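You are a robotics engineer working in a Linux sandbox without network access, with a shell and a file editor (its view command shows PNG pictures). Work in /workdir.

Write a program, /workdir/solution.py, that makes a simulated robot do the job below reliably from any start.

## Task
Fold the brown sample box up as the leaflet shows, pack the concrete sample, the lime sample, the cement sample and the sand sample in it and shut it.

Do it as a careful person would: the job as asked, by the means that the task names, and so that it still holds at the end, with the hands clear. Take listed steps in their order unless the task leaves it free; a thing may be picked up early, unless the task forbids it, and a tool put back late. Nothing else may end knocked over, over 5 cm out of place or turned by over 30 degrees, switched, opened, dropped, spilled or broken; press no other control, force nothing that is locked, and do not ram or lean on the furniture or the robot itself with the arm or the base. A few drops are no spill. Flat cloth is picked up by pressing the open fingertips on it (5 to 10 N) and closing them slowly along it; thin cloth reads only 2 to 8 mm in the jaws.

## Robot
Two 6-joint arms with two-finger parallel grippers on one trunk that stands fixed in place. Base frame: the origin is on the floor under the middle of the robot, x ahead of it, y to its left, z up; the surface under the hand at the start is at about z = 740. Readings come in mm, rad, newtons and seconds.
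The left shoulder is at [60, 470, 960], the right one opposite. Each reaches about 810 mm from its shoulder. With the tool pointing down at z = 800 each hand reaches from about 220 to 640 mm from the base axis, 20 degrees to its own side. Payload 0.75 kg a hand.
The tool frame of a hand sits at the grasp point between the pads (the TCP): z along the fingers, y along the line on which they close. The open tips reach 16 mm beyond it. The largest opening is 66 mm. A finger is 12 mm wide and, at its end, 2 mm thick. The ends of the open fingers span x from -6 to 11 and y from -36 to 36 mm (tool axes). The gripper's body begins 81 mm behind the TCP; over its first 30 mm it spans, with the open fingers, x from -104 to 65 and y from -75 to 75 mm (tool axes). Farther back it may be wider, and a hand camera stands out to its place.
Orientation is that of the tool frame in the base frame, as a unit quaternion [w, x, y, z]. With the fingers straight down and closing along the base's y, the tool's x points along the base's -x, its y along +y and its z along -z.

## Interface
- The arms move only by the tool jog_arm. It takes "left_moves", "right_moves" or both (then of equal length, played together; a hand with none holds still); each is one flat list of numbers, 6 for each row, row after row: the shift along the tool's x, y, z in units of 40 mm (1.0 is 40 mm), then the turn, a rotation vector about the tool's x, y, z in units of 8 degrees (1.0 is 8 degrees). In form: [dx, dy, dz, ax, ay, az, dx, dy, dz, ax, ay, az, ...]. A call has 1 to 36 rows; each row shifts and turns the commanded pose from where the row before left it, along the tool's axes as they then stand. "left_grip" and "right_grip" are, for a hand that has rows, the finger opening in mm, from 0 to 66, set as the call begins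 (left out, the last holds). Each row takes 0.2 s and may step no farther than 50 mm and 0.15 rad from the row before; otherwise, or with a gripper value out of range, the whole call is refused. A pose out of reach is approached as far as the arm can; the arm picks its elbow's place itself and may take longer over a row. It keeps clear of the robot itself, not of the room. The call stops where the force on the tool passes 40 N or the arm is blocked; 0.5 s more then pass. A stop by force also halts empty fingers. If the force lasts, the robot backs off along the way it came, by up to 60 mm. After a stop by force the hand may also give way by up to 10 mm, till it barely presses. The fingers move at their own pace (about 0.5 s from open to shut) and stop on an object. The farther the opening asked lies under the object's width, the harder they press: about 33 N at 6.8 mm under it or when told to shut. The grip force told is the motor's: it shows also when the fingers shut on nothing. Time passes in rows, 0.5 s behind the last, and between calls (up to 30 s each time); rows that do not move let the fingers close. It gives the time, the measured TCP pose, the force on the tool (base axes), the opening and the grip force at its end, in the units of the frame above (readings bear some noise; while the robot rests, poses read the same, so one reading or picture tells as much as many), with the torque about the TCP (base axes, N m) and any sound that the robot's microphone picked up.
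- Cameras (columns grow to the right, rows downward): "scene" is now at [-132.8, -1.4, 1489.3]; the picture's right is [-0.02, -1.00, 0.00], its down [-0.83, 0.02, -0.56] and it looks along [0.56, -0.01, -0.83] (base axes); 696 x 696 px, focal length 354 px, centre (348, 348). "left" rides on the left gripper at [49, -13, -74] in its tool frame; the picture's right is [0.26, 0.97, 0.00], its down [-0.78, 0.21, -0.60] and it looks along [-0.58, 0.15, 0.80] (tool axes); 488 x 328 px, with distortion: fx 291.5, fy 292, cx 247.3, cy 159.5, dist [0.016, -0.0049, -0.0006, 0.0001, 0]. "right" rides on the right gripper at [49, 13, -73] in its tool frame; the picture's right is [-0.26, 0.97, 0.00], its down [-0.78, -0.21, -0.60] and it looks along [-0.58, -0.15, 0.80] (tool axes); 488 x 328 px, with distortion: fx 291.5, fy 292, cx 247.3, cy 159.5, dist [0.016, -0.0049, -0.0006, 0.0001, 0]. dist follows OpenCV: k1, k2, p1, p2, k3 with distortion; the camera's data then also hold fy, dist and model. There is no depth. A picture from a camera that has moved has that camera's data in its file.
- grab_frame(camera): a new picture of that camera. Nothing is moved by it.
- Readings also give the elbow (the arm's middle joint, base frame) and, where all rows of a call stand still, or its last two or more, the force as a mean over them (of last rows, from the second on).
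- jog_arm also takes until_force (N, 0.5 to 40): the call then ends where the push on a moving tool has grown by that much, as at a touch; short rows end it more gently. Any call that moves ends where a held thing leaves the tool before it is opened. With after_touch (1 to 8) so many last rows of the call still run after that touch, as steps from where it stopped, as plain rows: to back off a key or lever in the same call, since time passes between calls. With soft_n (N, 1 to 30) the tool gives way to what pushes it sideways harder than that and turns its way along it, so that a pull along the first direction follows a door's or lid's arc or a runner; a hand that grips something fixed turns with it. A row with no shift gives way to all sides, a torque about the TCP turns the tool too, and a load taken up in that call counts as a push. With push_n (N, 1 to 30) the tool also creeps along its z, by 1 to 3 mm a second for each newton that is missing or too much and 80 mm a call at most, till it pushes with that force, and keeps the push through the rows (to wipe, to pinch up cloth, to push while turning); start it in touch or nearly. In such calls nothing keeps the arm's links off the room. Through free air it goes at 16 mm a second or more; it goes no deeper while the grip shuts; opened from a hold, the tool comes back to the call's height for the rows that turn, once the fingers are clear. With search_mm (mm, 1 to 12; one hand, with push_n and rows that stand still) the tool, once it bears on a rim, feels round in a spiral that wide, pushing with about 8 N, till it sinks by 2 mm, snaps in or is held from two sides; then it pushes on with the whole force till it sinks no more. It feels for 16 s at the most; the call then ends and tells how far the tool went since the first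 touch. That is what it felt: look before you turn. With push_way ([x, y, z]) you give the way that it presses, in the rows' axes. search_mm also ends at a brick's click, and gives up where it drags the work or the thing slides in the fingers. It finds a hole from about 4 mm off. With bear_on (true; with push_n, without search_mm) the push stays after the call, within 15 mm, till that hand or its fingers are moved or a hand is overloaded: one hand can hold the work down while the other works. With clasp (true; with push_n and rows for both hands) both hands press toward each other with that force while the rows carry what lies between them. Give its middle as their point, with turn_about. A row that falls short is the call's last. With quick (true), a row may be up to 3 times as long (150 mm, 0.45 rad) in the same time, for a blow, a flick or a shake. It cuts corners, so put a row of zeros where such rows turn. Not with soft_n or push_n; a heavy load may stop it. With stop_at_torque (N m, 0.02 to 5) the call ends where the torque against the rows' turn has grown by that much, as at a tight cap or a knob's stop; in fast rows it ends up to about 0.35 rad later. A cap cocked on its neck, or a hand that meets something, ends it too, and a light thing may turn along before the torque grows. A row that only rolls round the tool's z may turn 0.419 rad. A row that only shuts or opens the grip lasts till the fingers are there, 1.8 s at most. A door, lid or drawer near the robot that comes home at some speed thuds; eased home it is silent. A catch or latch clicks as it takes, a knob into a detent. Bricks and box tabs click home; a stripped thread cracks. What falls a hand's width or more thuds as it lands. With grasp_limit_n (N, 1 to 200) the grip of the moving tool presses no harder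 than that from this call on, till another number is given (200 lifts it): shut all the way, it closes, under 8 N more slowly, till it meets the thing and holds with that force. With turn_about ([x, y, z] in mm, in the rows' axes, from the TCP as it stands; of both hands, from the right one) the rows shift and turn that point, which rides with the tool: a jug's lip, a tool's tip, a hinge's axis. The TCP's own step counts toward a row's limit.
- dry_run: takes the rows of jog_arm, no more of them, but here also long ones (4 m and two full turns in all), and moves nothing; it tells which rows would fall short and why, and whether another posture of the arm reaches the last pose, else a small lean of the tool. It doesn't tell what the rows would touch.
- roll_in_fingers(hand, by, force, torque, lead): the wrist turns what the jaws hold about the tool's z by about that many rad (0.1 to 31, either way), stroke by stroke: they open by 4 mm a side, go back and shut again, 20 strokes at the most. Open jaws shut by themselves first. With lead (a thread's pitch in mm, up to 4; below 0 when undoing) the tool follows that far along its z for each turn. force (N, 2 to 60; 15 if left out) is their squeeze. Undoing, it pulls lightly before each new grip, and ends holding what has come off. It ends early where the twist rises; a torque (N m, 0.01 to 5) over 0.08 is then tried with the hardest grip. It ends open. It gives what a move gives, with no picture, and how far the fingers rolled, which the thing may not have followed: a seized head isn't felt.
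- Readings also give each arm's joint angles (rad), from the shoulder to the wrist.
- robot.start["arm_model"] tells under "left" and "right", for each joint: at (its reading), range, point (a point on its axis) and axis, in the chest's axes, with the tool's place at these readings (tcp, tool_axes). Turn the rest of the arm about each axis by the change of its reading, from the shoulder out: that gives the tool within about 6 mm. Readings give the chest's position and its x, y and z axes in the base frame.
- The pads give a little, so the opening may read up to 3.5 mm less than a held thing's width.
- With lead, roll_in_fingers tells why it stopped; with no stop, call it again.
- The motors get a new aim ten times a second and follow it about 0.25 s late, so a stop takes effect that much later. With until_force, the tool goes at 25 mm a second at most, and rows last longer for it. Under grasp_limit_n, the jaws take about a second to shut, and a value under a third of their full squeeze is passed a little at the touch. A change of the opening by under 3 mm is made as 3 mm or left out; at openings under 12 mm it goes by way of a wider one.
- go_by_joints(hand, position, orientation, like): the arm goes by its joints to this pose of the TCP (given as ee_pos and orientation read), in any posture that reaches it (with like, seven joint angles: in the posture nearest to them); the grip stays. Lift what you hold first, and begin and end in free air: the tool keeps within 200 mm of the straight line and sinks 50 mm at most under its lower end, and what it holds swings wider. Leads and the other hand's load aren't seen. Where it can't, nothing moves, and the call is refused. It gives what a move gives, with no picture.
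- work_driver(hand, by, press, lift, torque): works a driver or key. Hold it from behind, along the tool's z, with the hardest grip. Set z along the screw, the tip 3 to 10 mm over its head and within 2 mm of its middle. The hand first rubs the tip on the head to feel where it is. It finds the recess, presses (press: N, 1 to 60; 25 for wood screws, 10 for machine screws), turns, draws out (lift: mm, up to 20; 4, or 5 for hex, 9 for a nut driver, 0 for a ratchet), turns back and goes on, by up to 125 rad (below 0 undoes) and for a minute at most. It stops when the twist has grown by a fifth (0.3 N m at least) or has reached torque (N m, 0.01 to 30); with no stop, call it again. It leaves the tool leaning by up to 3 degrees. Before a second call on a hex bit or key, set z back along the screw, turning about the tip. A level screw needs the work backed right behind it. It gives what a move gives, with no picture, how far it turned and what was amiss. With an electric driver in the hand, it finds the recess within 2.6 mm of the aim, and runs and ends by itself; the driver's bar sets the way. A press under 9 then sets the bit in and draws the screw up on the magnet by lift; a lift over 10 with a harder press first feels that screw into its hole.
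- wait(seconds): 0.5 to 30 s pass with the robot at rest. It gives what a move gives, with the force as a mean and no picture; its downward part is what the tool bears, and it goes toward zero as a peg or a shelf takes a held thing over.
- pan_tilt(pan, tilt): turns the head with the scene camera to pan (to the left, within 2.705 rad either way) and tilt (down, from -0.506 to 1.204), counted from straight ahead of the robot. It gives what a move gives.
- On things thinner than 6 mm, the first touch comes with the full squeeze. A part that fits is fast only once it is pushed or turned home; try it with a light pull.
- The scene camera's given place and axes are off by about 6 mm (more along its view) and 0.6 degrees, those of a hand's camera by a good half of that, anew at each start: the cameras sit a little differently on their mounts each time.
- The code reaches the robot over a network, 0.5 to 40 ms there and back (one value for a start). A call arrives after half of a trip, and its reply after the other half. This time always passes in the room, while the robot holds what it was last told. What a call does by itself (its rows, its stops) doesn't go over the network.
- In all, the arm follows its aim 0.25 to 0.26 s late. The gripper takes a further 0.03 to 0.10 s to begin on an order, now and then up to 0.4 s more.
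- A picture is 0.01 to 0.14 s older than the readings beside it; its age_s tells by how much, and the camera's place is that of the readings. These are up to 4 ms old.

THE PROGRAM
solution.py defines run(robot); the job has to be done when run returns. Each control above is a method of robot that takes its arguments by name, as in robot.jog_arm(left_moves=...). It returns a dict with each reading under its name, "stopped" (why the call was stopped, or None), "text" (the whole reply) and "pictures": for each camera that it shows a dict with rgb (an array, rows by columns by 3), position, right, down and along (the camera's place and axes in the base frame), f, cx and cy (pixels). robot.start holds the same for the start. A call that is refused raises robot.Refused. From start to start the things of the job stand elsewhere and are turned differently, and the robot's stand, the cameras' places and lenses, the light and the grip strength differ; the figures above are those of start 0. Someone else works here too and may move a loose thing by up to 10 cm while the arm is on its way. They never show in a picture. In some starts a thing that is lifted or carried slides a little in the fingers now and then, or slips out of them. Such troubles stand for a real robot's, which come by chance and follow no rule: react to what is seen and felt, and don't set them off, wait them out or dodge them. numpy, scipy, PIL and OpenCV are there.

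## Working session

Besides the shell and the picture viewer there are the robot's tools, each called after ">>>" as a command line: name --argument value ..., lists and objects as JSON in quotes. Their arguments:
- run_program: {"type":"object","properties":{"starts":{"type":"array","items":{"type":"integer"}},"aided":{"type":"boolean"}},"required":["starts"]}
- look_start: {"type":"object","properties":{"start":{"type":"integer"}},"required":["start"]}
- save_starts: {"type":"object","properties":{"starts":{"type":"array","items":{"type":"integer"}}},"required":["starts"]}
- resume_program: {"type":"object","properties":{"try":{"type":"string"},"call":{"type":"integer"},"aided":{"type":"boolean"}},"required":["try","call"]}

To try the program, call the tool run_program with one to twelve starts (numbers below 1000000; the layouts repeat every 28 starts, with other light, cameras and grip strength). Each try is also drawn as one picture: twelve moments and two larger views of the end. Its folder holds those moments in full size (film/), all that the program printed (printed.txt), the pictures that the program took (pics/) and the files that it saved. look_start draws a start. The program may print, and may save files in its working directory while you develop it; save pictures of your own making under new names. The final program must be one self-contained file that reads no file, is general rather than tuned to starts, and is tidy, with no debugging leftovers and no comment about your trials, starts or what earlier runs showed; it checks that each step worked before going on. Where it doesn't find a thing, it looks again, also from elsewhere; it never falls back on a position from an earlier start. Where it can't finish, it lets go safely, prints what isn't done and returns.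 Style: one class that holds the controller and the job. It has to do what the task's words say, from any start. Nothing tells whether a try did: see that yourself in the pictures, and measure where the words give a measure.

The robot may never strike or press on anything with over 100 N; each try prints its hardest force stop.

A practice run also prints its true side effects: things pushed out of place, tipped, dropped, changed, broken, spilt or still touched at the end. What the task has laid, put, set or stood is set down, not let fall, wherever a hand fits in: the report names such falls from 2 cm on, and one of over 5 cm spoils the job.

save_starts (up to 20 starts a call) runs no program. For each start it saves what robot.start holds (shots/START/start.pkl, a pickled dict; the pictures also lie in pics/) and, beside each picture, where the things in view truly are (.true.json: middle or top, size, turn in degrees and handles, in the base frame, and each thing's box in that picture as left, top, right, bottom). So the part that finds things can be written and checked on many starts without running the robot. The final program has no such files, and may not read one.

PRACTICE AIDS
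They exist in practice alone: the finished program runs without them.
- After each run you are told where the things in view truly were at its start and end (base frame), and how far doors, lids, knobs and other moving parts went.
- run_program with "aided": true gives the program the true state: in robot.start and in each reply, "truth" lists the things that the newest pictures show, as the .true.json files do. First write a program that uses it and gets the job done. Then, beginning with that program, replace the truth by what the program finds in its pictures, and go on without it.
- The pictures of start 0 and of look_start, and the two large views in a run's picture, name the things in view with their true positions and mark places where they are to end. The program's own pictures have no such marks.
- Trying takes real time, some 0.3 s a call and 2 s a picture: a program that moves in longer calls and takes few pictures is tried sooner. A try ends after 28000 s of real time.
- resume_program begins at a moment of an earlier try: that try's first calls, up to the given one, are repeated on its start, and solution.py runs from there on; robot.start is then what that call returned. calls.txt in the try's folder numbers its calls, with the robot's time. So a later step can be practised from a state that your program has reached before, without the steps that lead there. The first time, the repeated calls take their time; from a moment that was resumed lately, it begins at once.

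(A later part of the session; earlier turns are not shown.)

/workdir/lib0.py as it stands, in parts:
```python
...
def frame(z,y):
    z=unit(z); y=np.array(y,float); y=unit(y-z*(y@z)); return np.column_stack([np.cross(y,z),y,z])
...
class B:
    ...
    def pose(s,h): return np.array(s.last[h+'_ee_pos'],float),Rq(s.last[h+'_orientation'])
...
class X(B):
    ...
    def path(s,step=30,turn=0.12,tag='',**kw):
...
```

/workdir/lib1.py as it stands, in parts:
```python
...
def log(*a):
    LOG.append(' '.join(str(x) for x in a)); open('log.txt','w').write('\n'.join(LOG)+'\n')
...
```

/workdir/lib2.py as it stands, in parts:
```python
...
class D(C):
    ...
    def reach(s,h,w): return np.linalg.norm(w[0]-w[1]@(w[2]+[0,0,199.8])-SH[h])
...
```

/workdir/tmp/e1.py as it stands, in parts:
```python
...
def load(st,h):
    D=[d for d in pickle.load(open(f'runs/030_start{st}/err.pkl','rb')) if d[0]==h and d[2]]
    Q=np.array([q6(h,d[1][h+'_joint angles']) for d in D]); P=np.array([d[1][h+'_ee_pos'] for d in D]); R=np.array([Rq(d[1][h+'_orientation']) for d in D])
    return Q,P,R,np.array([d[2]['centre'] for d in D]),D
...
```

View /workdir/start0/pics/000_scene.png

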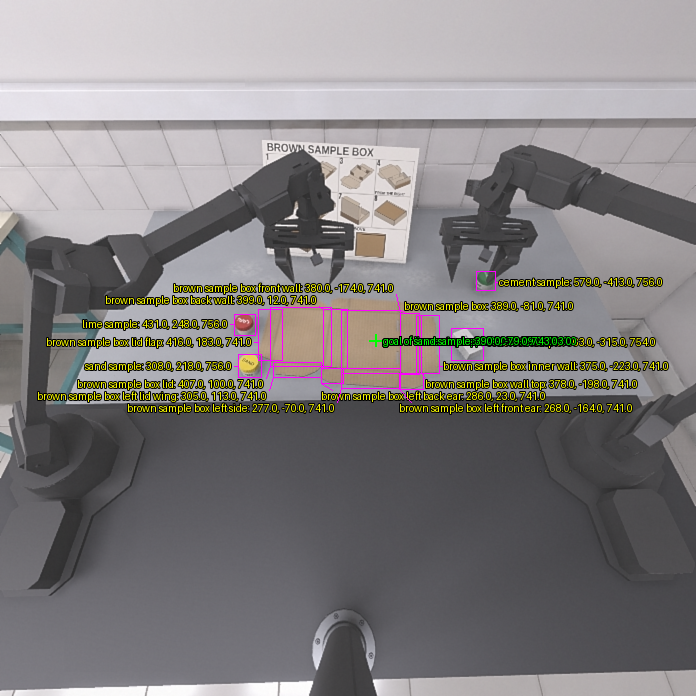

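```bash
cd /workdir; cat > tmp/v0.py <<'E'
import pickle,numpy as np,json,cv2
np.set_printoptions(precision=2,suppress=True,linewidth=200)
ims=[]
for n in range(28):
    s=pickle.load(open(f'shots/{n}/start.pkl','rb')); c=s['pictures']['scene']
    if n in(0,1,2,3,9):
        print(n,s['chest position'],np.array(s['chest axes']).ravel(),s['head pan, tilt'],{k:v for k,v in c.items() if k!='rgb'},c['rgb'].shape, s['pictures']['left']['rgb'].shape,s['pictures']['left']['f'])
    ims.append(c['rgb'][170:420,90:610])
print([k for k in s])
m=np.vstack([np.hstack([cv2.resize(i,(390,188),interpolation=cv2.INTER_AREA) for i in ims[r*4:r*4+4]]) for r in range(7)])
cv2.imwrite('tmp/m.png',m[...,::-1])
print(json.dumps(s['arm_model']['left'])[:900])
E
python3 tmp/v0.py
```

```text
0 [-0.2, 0.0, 960.0] [1. 0. 0. 0. 1. 0. 0. 0. 1.] [-0.019, 0.981] {'position': array([-132.8,   -1.4, 1489.3]), 'right': array([-0.02, -1.  ,  0.  ]), 'down': array([-0.83,  0.02, -0.56]), 'along': array([ 0.56, -0.01, -0.83]), 'f': 354.1, 'cx': 348.0, 'cy': 348.0, 'age_s': 0.049} (696, 696, 3) (328, 488, 3) 291.5
1 [0.1, 0.1, 960.0] [1. 0. 0. 0. 1. 0. 0. 0. 1.] [-0.084, 0.867] {'position': array([-126.2,   -6.8, 1498. ]), 'right': array([-0.08, -1.  ,  0.  ]), 'down': array([-0.76,  0.06, -0.65]), 'along': array([ 0.64, -0.05, -0.76]), 'f': 336.5, 'cx': 348.0, 'cy': 348.0, 'age_s': 0.105} (696, 696, 3) (328, 488, 3) 291.5
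2 [-0.2, 0.0, 960.1] [ 1.  0.  0. -0.  1.  0.  0.  0.  1.] [-0.101, 0.935] {'position': array([-130.3,   -7.9, 1492.7]), 'right': array([-0.1 , -0.99,  0.  ]), 'down': array([-0.8 ,  0.08, -0.59]), 'along': array([ 0.59, -0.06, -0.8 ]), 'f': 262.5, 'cx': 348.0, 'cy': 348.0, 'age_s': 0.037} (696, 696, 3) (328, 488, 3) 291.5
3 [-0.1, 0.2, 960.1] [1. 0. 0. 0. 1. 0. 0. 0. 1.] [0.037, 0.768] {'position': array([-120.7,    3.1, 1506.5]), 'right': array([ 0.04, -1.  ,  0.  ]), 'down': array([-0.69, -0.03, -0.72]), 'along': array([ 0.72,  0.03, -0.69]), 'f': 299.3, 'cx': 348.0, 'cy': 348.0, 'age_s': 0.102} (696, 696, 3) (328, 488, 3) 291.5
9 [-0.1, 0.1, 960.0] [ 1.  0.  0. -0.  1.  0.  0.  0.  1.] [0.197, 0.942] {'position': array([-131.9,   15. , 1492.2]), 'right': array([ 0.2 , -0.98,  0.  ]), 'down': array([-0.79, -0.16, -0.59]), 'along': array([ 0.58,  0.12, -0.81]), 'f': 353.6, 'cx': 348.0, 'cy': 348.0, 'age_s': 0.079} (696, 696, 3) (328, 488, 3) 291.5
['stopped', 'text', 'clock', 'left_ee_pos', 'left_orientation', 'left_contact_force', 'left_ft_torque', 'left_width', 'left_grip_force', 'left_joint angles', 'left_elbow', 'right_ee_pos', 'right_orientation', 'right_contact_force', 'right_ft_torque', 'right_width', 'right_grip_force', 'right_joint angles', 'right_elbow', 'chest position', 'chest axes', 'head pan, tilt', 'pictures', 'arm_model']
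{"at": [0.92485, 0.37786, 0.0, 1.11666, 0.00087, 1.6647, 0.92014], "range": [[-3.05433, 3.05433], [-1.81514, 1.22173], [0.0, 0.0], [0.03491, 3.10669], [-3.05433, 3.05433], [-1.8326, 2.19911], [-3.05433, 3.05433]], "point": [[60.0, 470.0, -48.1], [60.0, 470.0, 0.0], [60.0, 470.0, 0.0], [159.9, 337.4, 256.9], [280.0, 178.2, 272.1], [340.0, 98.6, 279.7], [338.8, 100.0, 175.0]], "axis": [[0.0, 0.0, -1.0], [0.7985, 0.602, 0.0], [0.0, 0.0, 0.0], [0.7985, 0.602, 0.0], [-0.6002, 0.7962, -0.0762], [0.7986, 0.6019, -0.0009], [0.0113, -0.0135, 0.9998]], "slides": [false, false, false, false, false, false, false], "tcp": [337.8, 101.3, 80.0], "tool_axes": [[-0.9999, 0.004, 0.0106], [0.0041, 0.9999, 0.0134], [-0.0105, 0.0135, -0.9999]]}
```

View /workdir/tmp/m.png

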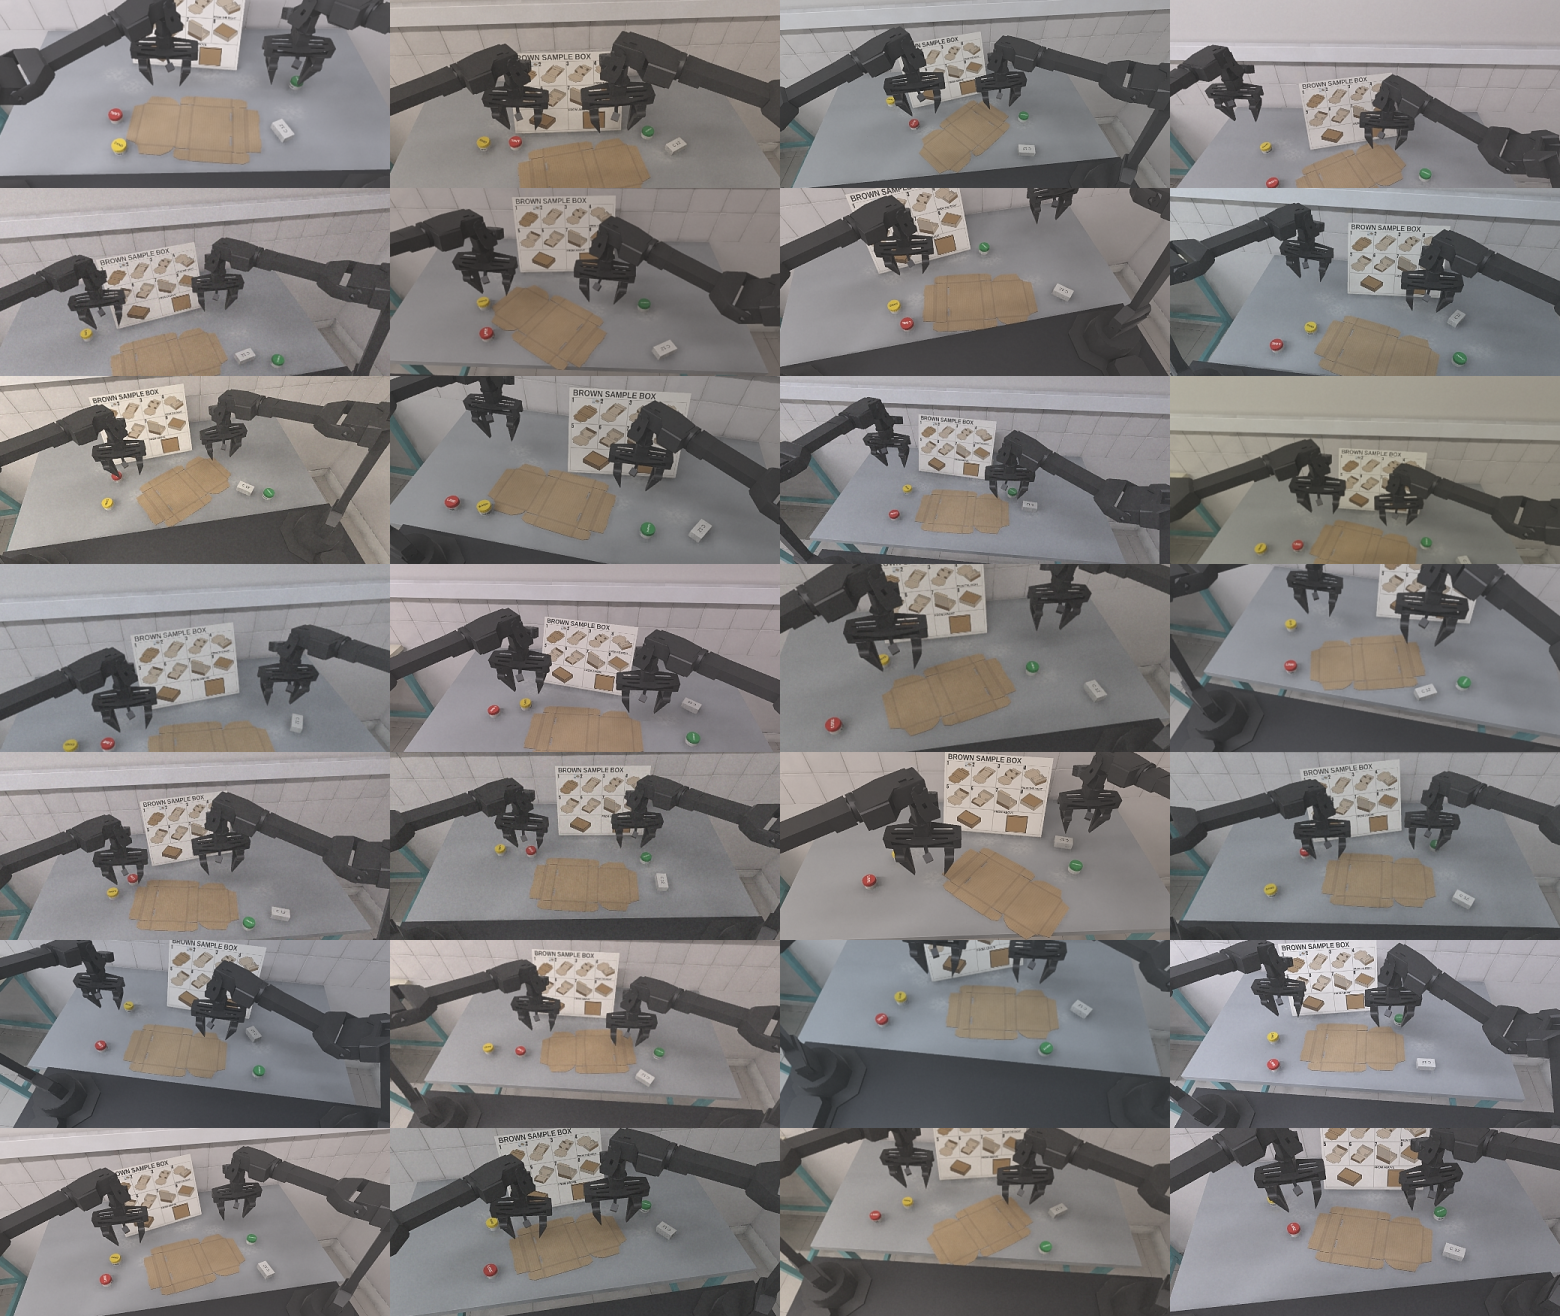

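```bash
mkdir -p /workdir/src && cd /workdir && cat > src/a_head.py <<'E'
"""Fold the brown sample box as its leaflet shows, pack the four samples in it and shut it.

Lengths are in mm and forces in N; angles of the job are in degrees, those of the joints in rad.
The box frame has its origin on the table under the middle of the box's floor: v points to the
lid, u along the front wall and z up.
"""
import cv2
import numpy as np
from scipy import ndimage
from scipy.optimize import least_squares
from scipy.spatial.transform import Rotation

U, V, UP = np.eye(3)
ZERO = np.zeros(3)
TABLE = 740.0

# The arms: geometry, and how the soft joints answer to a load.
HANDS = ('left', 'right')
SIDE = {'left': 1, 'right': -1}
SHOULDER = {'left': np.array([60., 470., 960.]), 'right': np.array([60., -470., 960.])}
UPPER_ARM, FOREARM, WRIST_TO_TCP = np.array([59.55, 0., 300.]), 300.0, 199.8
JOINT_LOW = np.array([-3.054, -1.815, 0.035, -3.054, -1.833, -3.054])
JOINT_HIGH = np.array([3.054, 1.222, 3.107, 3.054, 2.199, 3.054])
JOINT_STIFFNESS = np.array([43, 265, 227, 10.4, 37, 10.4])
JOINT_LAG = np.array([1.5, 11.5, 8, 4, 5, 4]) * 1e-3
JOINT_SAG = np.array([0, -2, 0, 0, -1.5, 0]) * 1e-3
REACH = 585.0
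PLATFORM_EDGE, PLATFORM_TOP = 175.0, 833.0
TIP = np.array([2.5, 0., 16.])
OPEN = 66.0

# How far the readings may be off: six joint zeros, the arm's foot, a camera's place and turn.
ARM_SPREAD = np.array([.015, .008, .008, .045, .025, .045, 4, 4, 2])
CAMERA_SPREAD = {'left': np.array([2.5, 2.5, 3, .007, .007, .007]),
                 'right': np.array([2.5, 2.5, 3, .007, .007, .007]),
                 'scene': np.array([6, 6, 10, .011, .011, .011])}

CARD = 2.9


def blank_panels():
    """The blank's panels: name -> (parent, point on the hinge, way out from it, convex outlines)."""
    def band(near, far, half_near, half_far):
        return [(-half_near, near), (half_near, near), (half_far, far), (-half_far, far)]

    tabs = [[(s * 35, -162.7), (s * 70, -162.7), (s * 69, -165), (s * 36, -165)] for s in (1, -1)]
    panels = {
        'floor': (None, (0, 0), (0, 1), [band(-71.6, 71.7, 92, 92)]),
        'front wall': ('floor', (0, -71.6), (0, -1), [band(-71.6, -114.5, 92.5, 92.5)]),
        'wall top': ('front wall', (0, -114.5), (0, -1), [band(-114.5, -121.2, 89.5, 89.5)]),
        'inner wall': ('wall top', (0, -121.2), (0, -1), [band(-121.2, -162.7, 89.5, 87), *tabs]),
        'back wall': ('floor', (0, 71.7), (0, 1), [band(71.7, 114.8, 92.3, 92.3)]),
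        'lid': ('back wall', (0, 114.8), (0, 1), [band(114.8, 247.8, 87.5, 87.5)]),
        'flap': ('lid', (0, 247.8), (0, 1), [band(247.8, 282, 82.5, 71.7)])}
    for s in (1, -1):
        for name, parent, hinge, way, outline in (
                ('side', 'floor', (91.5, 0), (1, 0),
                 [(91.5, -68.2), (135.5, -68.2), (135.5, 68.2), (91.5, 68.2)]),
                ('back ear', ('side', s), (0, 68.2), (0, 1),
                 [(95.3, 68.2), (134, 68.2), (134, 100), (124, 117.3), (95.3, 117.3)]),
                ('front ear', ('side', s), (0, -68.2), (0, -1),
                 [(95.3, -68.2), (134.5, -68.2), (134.5, -104), (123, -124), (95.3, -124)]),
                ('wing', 'lid', (87, 0), (1, 0),
                 [(87, 239), (123.5, 227.3), (123.5, 157.7), (113, 139), (98, 124), (87, 120.7)])):
            mirror = np.array([s, 1])
            panels[name, s] = (parent, hinge * mirror, way * mirror, [outline * mirror])
    return panels


def slab_faces(outline):
    """Outward normals and offsets of the faces of a piece of card with this convex outline."""
    corners = np.array(outline, float)
    edges = np.roll(corners, -1, 0) - corners
    normals = np.c_[edges[:, 1], -edges[:, 0]] / np.hypot(*edges.T)[:, None]
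    normals *= np.sign(((corners - corners.mean(0)) * normals).sum(1))[:, None]
    return (np.vstack([np.c_[normals, np.zeros(len(corners))], UP, -UP]),
            np.r_[(corners * normals).sum(1), CARD, 0])


def rim_points(outlines):
    """Points along the upper and lower edges of a panel, and the way of the edge at each."""
    rows = []
    for outline in outlines:
        corners = np.array(outline, float)
        for a, b in zip(corners, np.roll(corners, -1, 0)):
            length = np.linalg.norm(b - a)
            for t in np.linspace(3, length - 3, int(length // 5)) if length > 9 else []:
                rows += [[*(a + (b - a) * t / length), z, *(b - a) / length, 0] for z in (0, CARD)]
    return np.array(rows)


PANELS = blank_panels()
PANEL_NAMES = list(PANELS)
SLABS = [(i, *slab_faces(o)) for i, panel in enumerate(PANELS.values()) for o in panel[3]]
RIM = np.vstack([rim_points(panel[3]) for panel in PANELS.values()])
RIM_PANEL = np.concatenate([[i] * len(rim_points(p[3])) for i, p in enumerate(PANELS.values())])


def unit(vector):
    return np.asarray(vector, float) / np.linalg.norm(vector)


def spin(vector):
    """The rotation matrix of a rotation vector."""
    return cv2.Rodrigues(np.array(vector, float))[0]


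def turn(axis, degrees):
    return spin(unit(axis) * np.radians(degrees))


def turn_between(start, end):
    """The rotation vector, in the start's axes, that leads from one orientation to another."""
    return Rotation.from_matrix(start.T @ end).as_rotvec()


def cos_sin(degrees):
    return np.array([np.cos(np.radians(degrees)), np.sin(np.radians(degrees))])


def wrap(degrees):
    return (degrees + 180) % 360 - 180


def leaning(towards, lean, outwards=None, tilt=0):
    """Tool axes that point down with the camera on the side of `towards`; the hand's top leans
    that way by `lean` and then towards `outwards`, along which the fingers close, by `tilt`."""
    axes = turn(np.cross(UP, towards), lean) @ np.column_stack([towards, np.cross(towards, UP), -UP])
    return turn(np.cross(UP, outwards), tilt) @ axes if tilt else axes


def arm_links(hand, q):
    """The TCP's place and axes at these joint angles, and each joint's point and axis."""
    shoulder = SHOULDER[hand]
    waist = spin(UP * q[0])
    elbow = shoulder + waist @ spin(V * q[1]) @ UPPER_ARM
    forearm = waist @ spin(V * (q[1] + q[2]))
    wrist = elbow + forearm[:, 2] * FOREARM
    rolled = forearm @ spin(UP * q[3])
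    axes = rolled @ spin(V * q[4]) @ spin(UP * q[5])
    points = np.array([shoulder, shoulder, elbow, wrist, wrist, wrist])
    joint_axes = np.array([UP, waist[:, 1], waist[:, 1], forearm[:, 2], rolled[:, 1], axes[:, 2]])
    return wrist + axes[:, 2] * WRIST_TO_TCP, axes, points, joint_axes


def arm_joints(hand, tcp, axes):
    """The joint angles for a pose of the TCP, or None if it is out of reach."""
    wrist = tcp - WRIST_TO_TCP * axes[:, 2] - SHOULDER[hand]
    upper, crank = np.linalg.norm(UPPER_ARM), np.arctan2(UPPER_ARM[0], UPPER_ARM[2])
    cosine = (wrist @ wrist - upper ** 2 - FOREARM ** 2) / (2 * upper * FOREARM)
    if abs(cosine) > 1:
        return None
    bend = np.arccos(cosine)
    waist = np.arctan2(wrist[1], wrist[0])
    pitch = (np.arctan2(np.hypot(*wrist[:2]), wrist[2]) - crank
             - np.arctan2(FOREARM * np.sin(bend), upper + FOREARM * cosine))
    m = (spin(UP * waist) @ spin(V * (pitch + bend + crank))).T @ axes
    return np.array([waist, pitch, bend + crank, np.arctan2(m[1, 2], m[0, 2]),
                     np.arccos(np.clip(m[2, 2], -1, 1)), np.arctan2(m[2, 1], -m[2, 0])])


def panel_frames(pose, folds):
    """For a box at pose (x, y, yaw) with these fold angles: each panel's turn and shift, which
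    lead from the flat blank's coordinates to the base frame."""
    frames = {None: (turn(UP, pose[2]), np.array([pose[0], pose[1], TABLE]))}
    for name, (parent, hinge, way, _) in PANELS.items():
        axes, origin = frames[parent]
        if folds.get(name):
            fold, point = turn([way[1], -way[0], 0], folds[name]), np.array([*hinge, CARD / 2])
            axes, origin = axes @ fold, origin + axes @ (point - fold @ point)
        frames[name] = axes, origin
    return tuple(np.array([frames[name][k] for name in PANELS]) for k in (0, 1))


def on_panels(frames, panels, points):
    """Where points of the flat blank, each on its panel, lie in the base frame."""
    return np.einsum('nij,nj->ni', frames[0][panels], points) + frames[1][panels]


def project(view, points):
    """The pixels at which a view shows these points; far outside for those behind it."""
    seen = (points - view['eye']) @ view['axes']
    return seen[..., :2] / np.maximum(seen[..., 2:], 1) * view['focal'] + view['centre']


def rays(view, pixels):
    flat = (pixels - view['centre']) / view['focal']
    return np.concatenate([flat, np.ones_like(flat[..., :1])], -1) @ view['axes'].T


def on_level(view, pixels, height):
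    """The points at this height over the table that a view shows at these pixels."""
    ways = rays(view, np.asarray(pixels, float))
    return view['eye'] + ways * (TABLE + height - view['eye'][2]) / np.minimum(ways[..., 2:], -1e-6)


def shows_card(view, frames, pixels):
    """Whether the box, folded as the frames say, covers each of these pixels."""
    ways, covered = rays(view, pixels), np.zeros(len(pixels), bool)
    for panel, normals, offsets in SLABS:
        normals = normals @ frames[0][panel].T
        room = offsets - normals @ (view['eye'] - frames[1][panel])
        rate = normals @ ways.T + 1e-12
        depth = room[:, None] / rate
        covered |= np.where(rate < 0, depth, 0).max(0) < np.where(rate > 0, depth, np.inf).min(0)
    return covered


def sample(image, pixels):
    """An image's values at these pixels; NaN outside of it."""
    grid = np.clip(pixels, -9, 9999).astype(np.float32).reshape(-1, pixels.shape[-2], 2)
    values = cv2.remap(image, grid, None, cv2.INTER_LINEAR, borderMode=cv2.BORDER_CONSTANT,
                       borderValue=(np.nan,) * 3)
    return values.reshape(pixels.shape[:-1] + image.shape[2:])


def table_grid(xs, ys, height=0):
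    x, y = np.meshgrid(xs, ys, indexing='ij')
    return np.stack([x, y, np.full(x.shape, TABLE + height)], -1)


E
cat > tmp/col.py <<'E'
import sys; sys.path.insert(0,'/workdir')
exec(open('src/a_head.py').read())
import pickle,json
np.set_printoptions(precision=2,suppress=True,linewidth=200)
def mkview(c): return dict(eye=np.array(c['position']),axes=np.column_stack([c['right'],c['down'],c['along']]),focal=np.array([c['f'],c.get('fy',c['f'])]),centre=np.array([c['cx'],c['cy']]),rgb=c['rgb'].astype(np.float32))
for n in range(0,28,2):
    s=pickle.load(open(f'shots/{n}/start.pkl','rb')); v=mkview(s['pictures']['scene']); T=json.load(open(f'shots/{n}/pics/000_scene.true.json'))
    T=T if isinstance(T,list) else T['things']; T={t['name']:t for t in T}
    px=sample(v['rgb'],project(v,table_grid(np.arange(330,530,10),np.arange(-480,481,10)))).reshape(-1,3); px=px[px.mean(1)>0.75*np.nanmedian(px.mean(1))]
    tb=np.median(px,0); o=f'{n} tb{tb.round()} '
    for k,z in(('brown sample box',1),('lime sample',16),('sand sample',16),('cement sample',16),('concrete sample',14)):
        if k in T:
            c=np.array(T[k]['centre'])+[0,0,z]; g=sample(v['rgb'],project(v,table_grid(c[0]+np.arange(-14,15,2),c[1]+np.arange(-14,15,2),c[2]-740))).reshape(-1,3)
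            o+=k[:3]+str(np.median(g,0)/tb)
    print(o, 'arm',(np.percentile(v['rgb'].mean(2)[150:300,100:600],15)/tb.mean()).round(2))
E
python3 tmp/col.py
```

```text
0 tb[168. 154. 152.] bro[1.04 0.98 0.84]lim[1.06 0.56 0.55]san[1.35 1.31 0.58]cem[0.45 0.49 0.49]con[1.22 1.31 1.35] arm 0.44
2 tb[139. 134. 135.] bro[1.06 0.96 0.78]lim[1.07 0.54 0.53]san[1.35 1.26 0.56]cem[0.5  0.87 0.6 ]con[1.2  1.24 1.22] arm 0.49
4 tb[154. 141. 142.] bro[1.08 1.   0.82]lim[1.22 0.62 0.59]san[1.21 1.17 0.55]cem[0.48 0.89 0.59]con[1.2  1.28 1.26] arm 0.59
6 tb[147. 136. 138.] bro[1.06 0.97 0.77]lim[1.15 0.54 0.51]san[1.39 1.31 0.55]cem[0.51 0.91 0.6 ]con[1.22 1.27 1.24] arm 0.5
8 tb[168. 152. 144.] bro[1.07 1.   0.83]lim[0.68 0.48 0.48]san[1.39 1.33 0.59]cem[0.51 0.91 0.63]con[1.24 1.32 1.33] arm 0.49
10 tb[141. 137. 136.] bro[1.13 1.02 0.86]lim[1.13 0.56 0.56]san[1.26 1.17 0.57]cem[0.49 0.79 0.59]con[1.12 1.15 1.16] arm 0.63
12 tb[140. 132. 127.] bro[1.04 0.98 0.85]lim[1.11 0.56 0.58]san[1.2  1.16 0.56]cem[0.54 0.96 0.71]con[1.12 1.21 1.27] arm 1.03
14 tb[131. 123. 120.] bro[1.07 0.97 0.8 ]lim[1.16 0.57 0.55]san[1.22 1.14 0.57]cem[0.56 0.92 0.65]con[1.21 1.26 1.26] arm 0.46
16 tb[149. 137. 130.] bro[1.08 1.   0.87]lim[1.02 0.73 0.77]san[1.17 1.16 0.75]cem[0.54 0.99 0.71]con[1.21 1.29 1.35] arm 0.55
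18 tb[150. 137. 135.] bro[1.02 0.93 0.75]lim[1.11 0.67 0.64]san[0.39 0.41 0.41]cem[0.61 0.88 0.68]con[1.02 1.06 1.02] arm 0.43
20 tb[137. 131. 121.] bro[1.15 1.07 0.98]lim[1.15 0.58 0.63]san[1.19 1.14 0.63]cem[0.52 0.96 0.73]con[1.04 1.1  1.21] arm 0.5
22 tb[139. 136. 128.] bro[1.08 1.01 0.9 ]lim[1.04 0.56 0.59]san[1.08 1.02 0.57]cem[0.51 0.95 0.7 ]con[1.15 1.22 1.32] arm 0.62
24 tb[158. 142. 136.] bro[1.06 0.99 0.84]lim[1.15 0.57 0.58]san[1.26 1.24 0.62]cem[0.55 0.91 0.68]con[1.23 1.32 1.36] arm 0.52
26 tb[150. 137. 127.] bro[1.05 0.98 0.83]lim[1.15 0.62 0.63]san[1.25 1.19 0.59]cem[0.51 0.95 0.66]con[1.03 1.09 1.12] arm 0.47
```

```bash
cd /workdir && python3 - <<'E'
s=open('tmp/col.py').read()
s=s.replace("tb=np.median(px,0);","hue=px[:,0]/px[:,2]; tb=np.median(px[hue<np.percentile(hue,40)],0);").replace("range(0,28,2)","(0,1,2,5,7,11,14,16,20,22,23)")
open('tmp/col.py','w').write(s)
E
python3 tmp/col.py; python3 - <<'E'
import pickle,numpy as np,cv2
ims=[]
for n in (0,17,21):
    L=pickle.load(open(f'/workdir/runs/007_start{n}/log.pkl','rb'))
    P=[r['pictures'][c]['rgb'] for c,_,r in L if c!='scene']
    print(len(P)); ims.append(np.hstack([cv2.resize(p,(366,246)) for p in P[:4]]))
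cv2.imwrite('/workdir/tmp/m.png',np.vstack(ims)[...,::-1])
E
```

```text
0 tb[157. 158. 165.] bro[1.11 0.96 0.77]lim[1.13 0.54 0.51]san[1.44 1.28 0.54]cem[0.48 0.48 0.46]con[1.3  1.28 1.24] arm 0.44
1 tb[140. 135. 131.] bro[1.04 0.9  0.71]lim[1.14 0.58 0.55]san[1.28 1.14 0.52]cem[0.57 0.78 0.6 ]con[1.18 1.17 1.14] arm 0.48
2 tb[136. 139. 142.] bro[1.08 0.93 0.74]lim[1.09 0.52 0.5 ]san[1.37 1.21 0.53]cem[0.51 0.84 0.57]con[1.22 1.2  1.16] arm 0.48
5 tb[123. 120. 121.] bro[1.17 1.01 0.8 ]lim[1.21 0.58 0.55]san[1.37 1.22 0.53]cem[0.5  0.75 0.53]con[1.33 1.31 1.26] arm 0.47
7 tb[126. 133. 139.] bro[1.12 0.96 0.77]lim[1.27 0.64 0.6 ]san[1.45 1.3  0.58]cem[0.53 0.88 0.59]con[1.11 1.08 1.04] arm 0.48
11 tb[120. 120. 113.] bro[1.19 1.02 0.81]lim[1.27 0.65 0.61]san[1.49 1.32 0.58]cem[0.57 0.95 0.63]con[1.26 1.24 1.21] arm 1.14
14 tb[127. 127. 128.] bro[1.1  0.94 0.75]lim[1.19 0.55 0.51]san[1.26 1.1  0.54]cem[0.57 0.89 0.61]con[1.24 1.22 1.18] arm 0.45
16 tb[143. 143. 147.] bro[1.12 0.96 0.77]lim[1.05 0.71 0.68]san[1.22 1.11 0.66]cem[0.56 0.95 0.63]con[1.26 1.24 1.19] arm 0.53
20 tb[127. 131. 139.] bro[1.24 1.06 0.85]lim[1.24 0.58 0.55]san[1.29 1.13 0.54]cem[0.56 0.96 0.63]con[1.13 1.1  1.06] arm 0.49
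22 tb[133. 140. 149.] bro[1.13 0.97 0.77]lim[1.09 0.54 0.51]san[1.13 0.99 0.49]cem[0.54 0.92 0.61]con[1.2  1.18 1.14] arm 0.59
23 tb[155. 158. 169.] bro[1.17 1.01 0.81]lim[1.21 0.56 0.52]san[1.15 1.01 0.48]cem[0.52 0.63 0.53]con[1.25 1.22 1.18] arm 0.48
28
28
28
```

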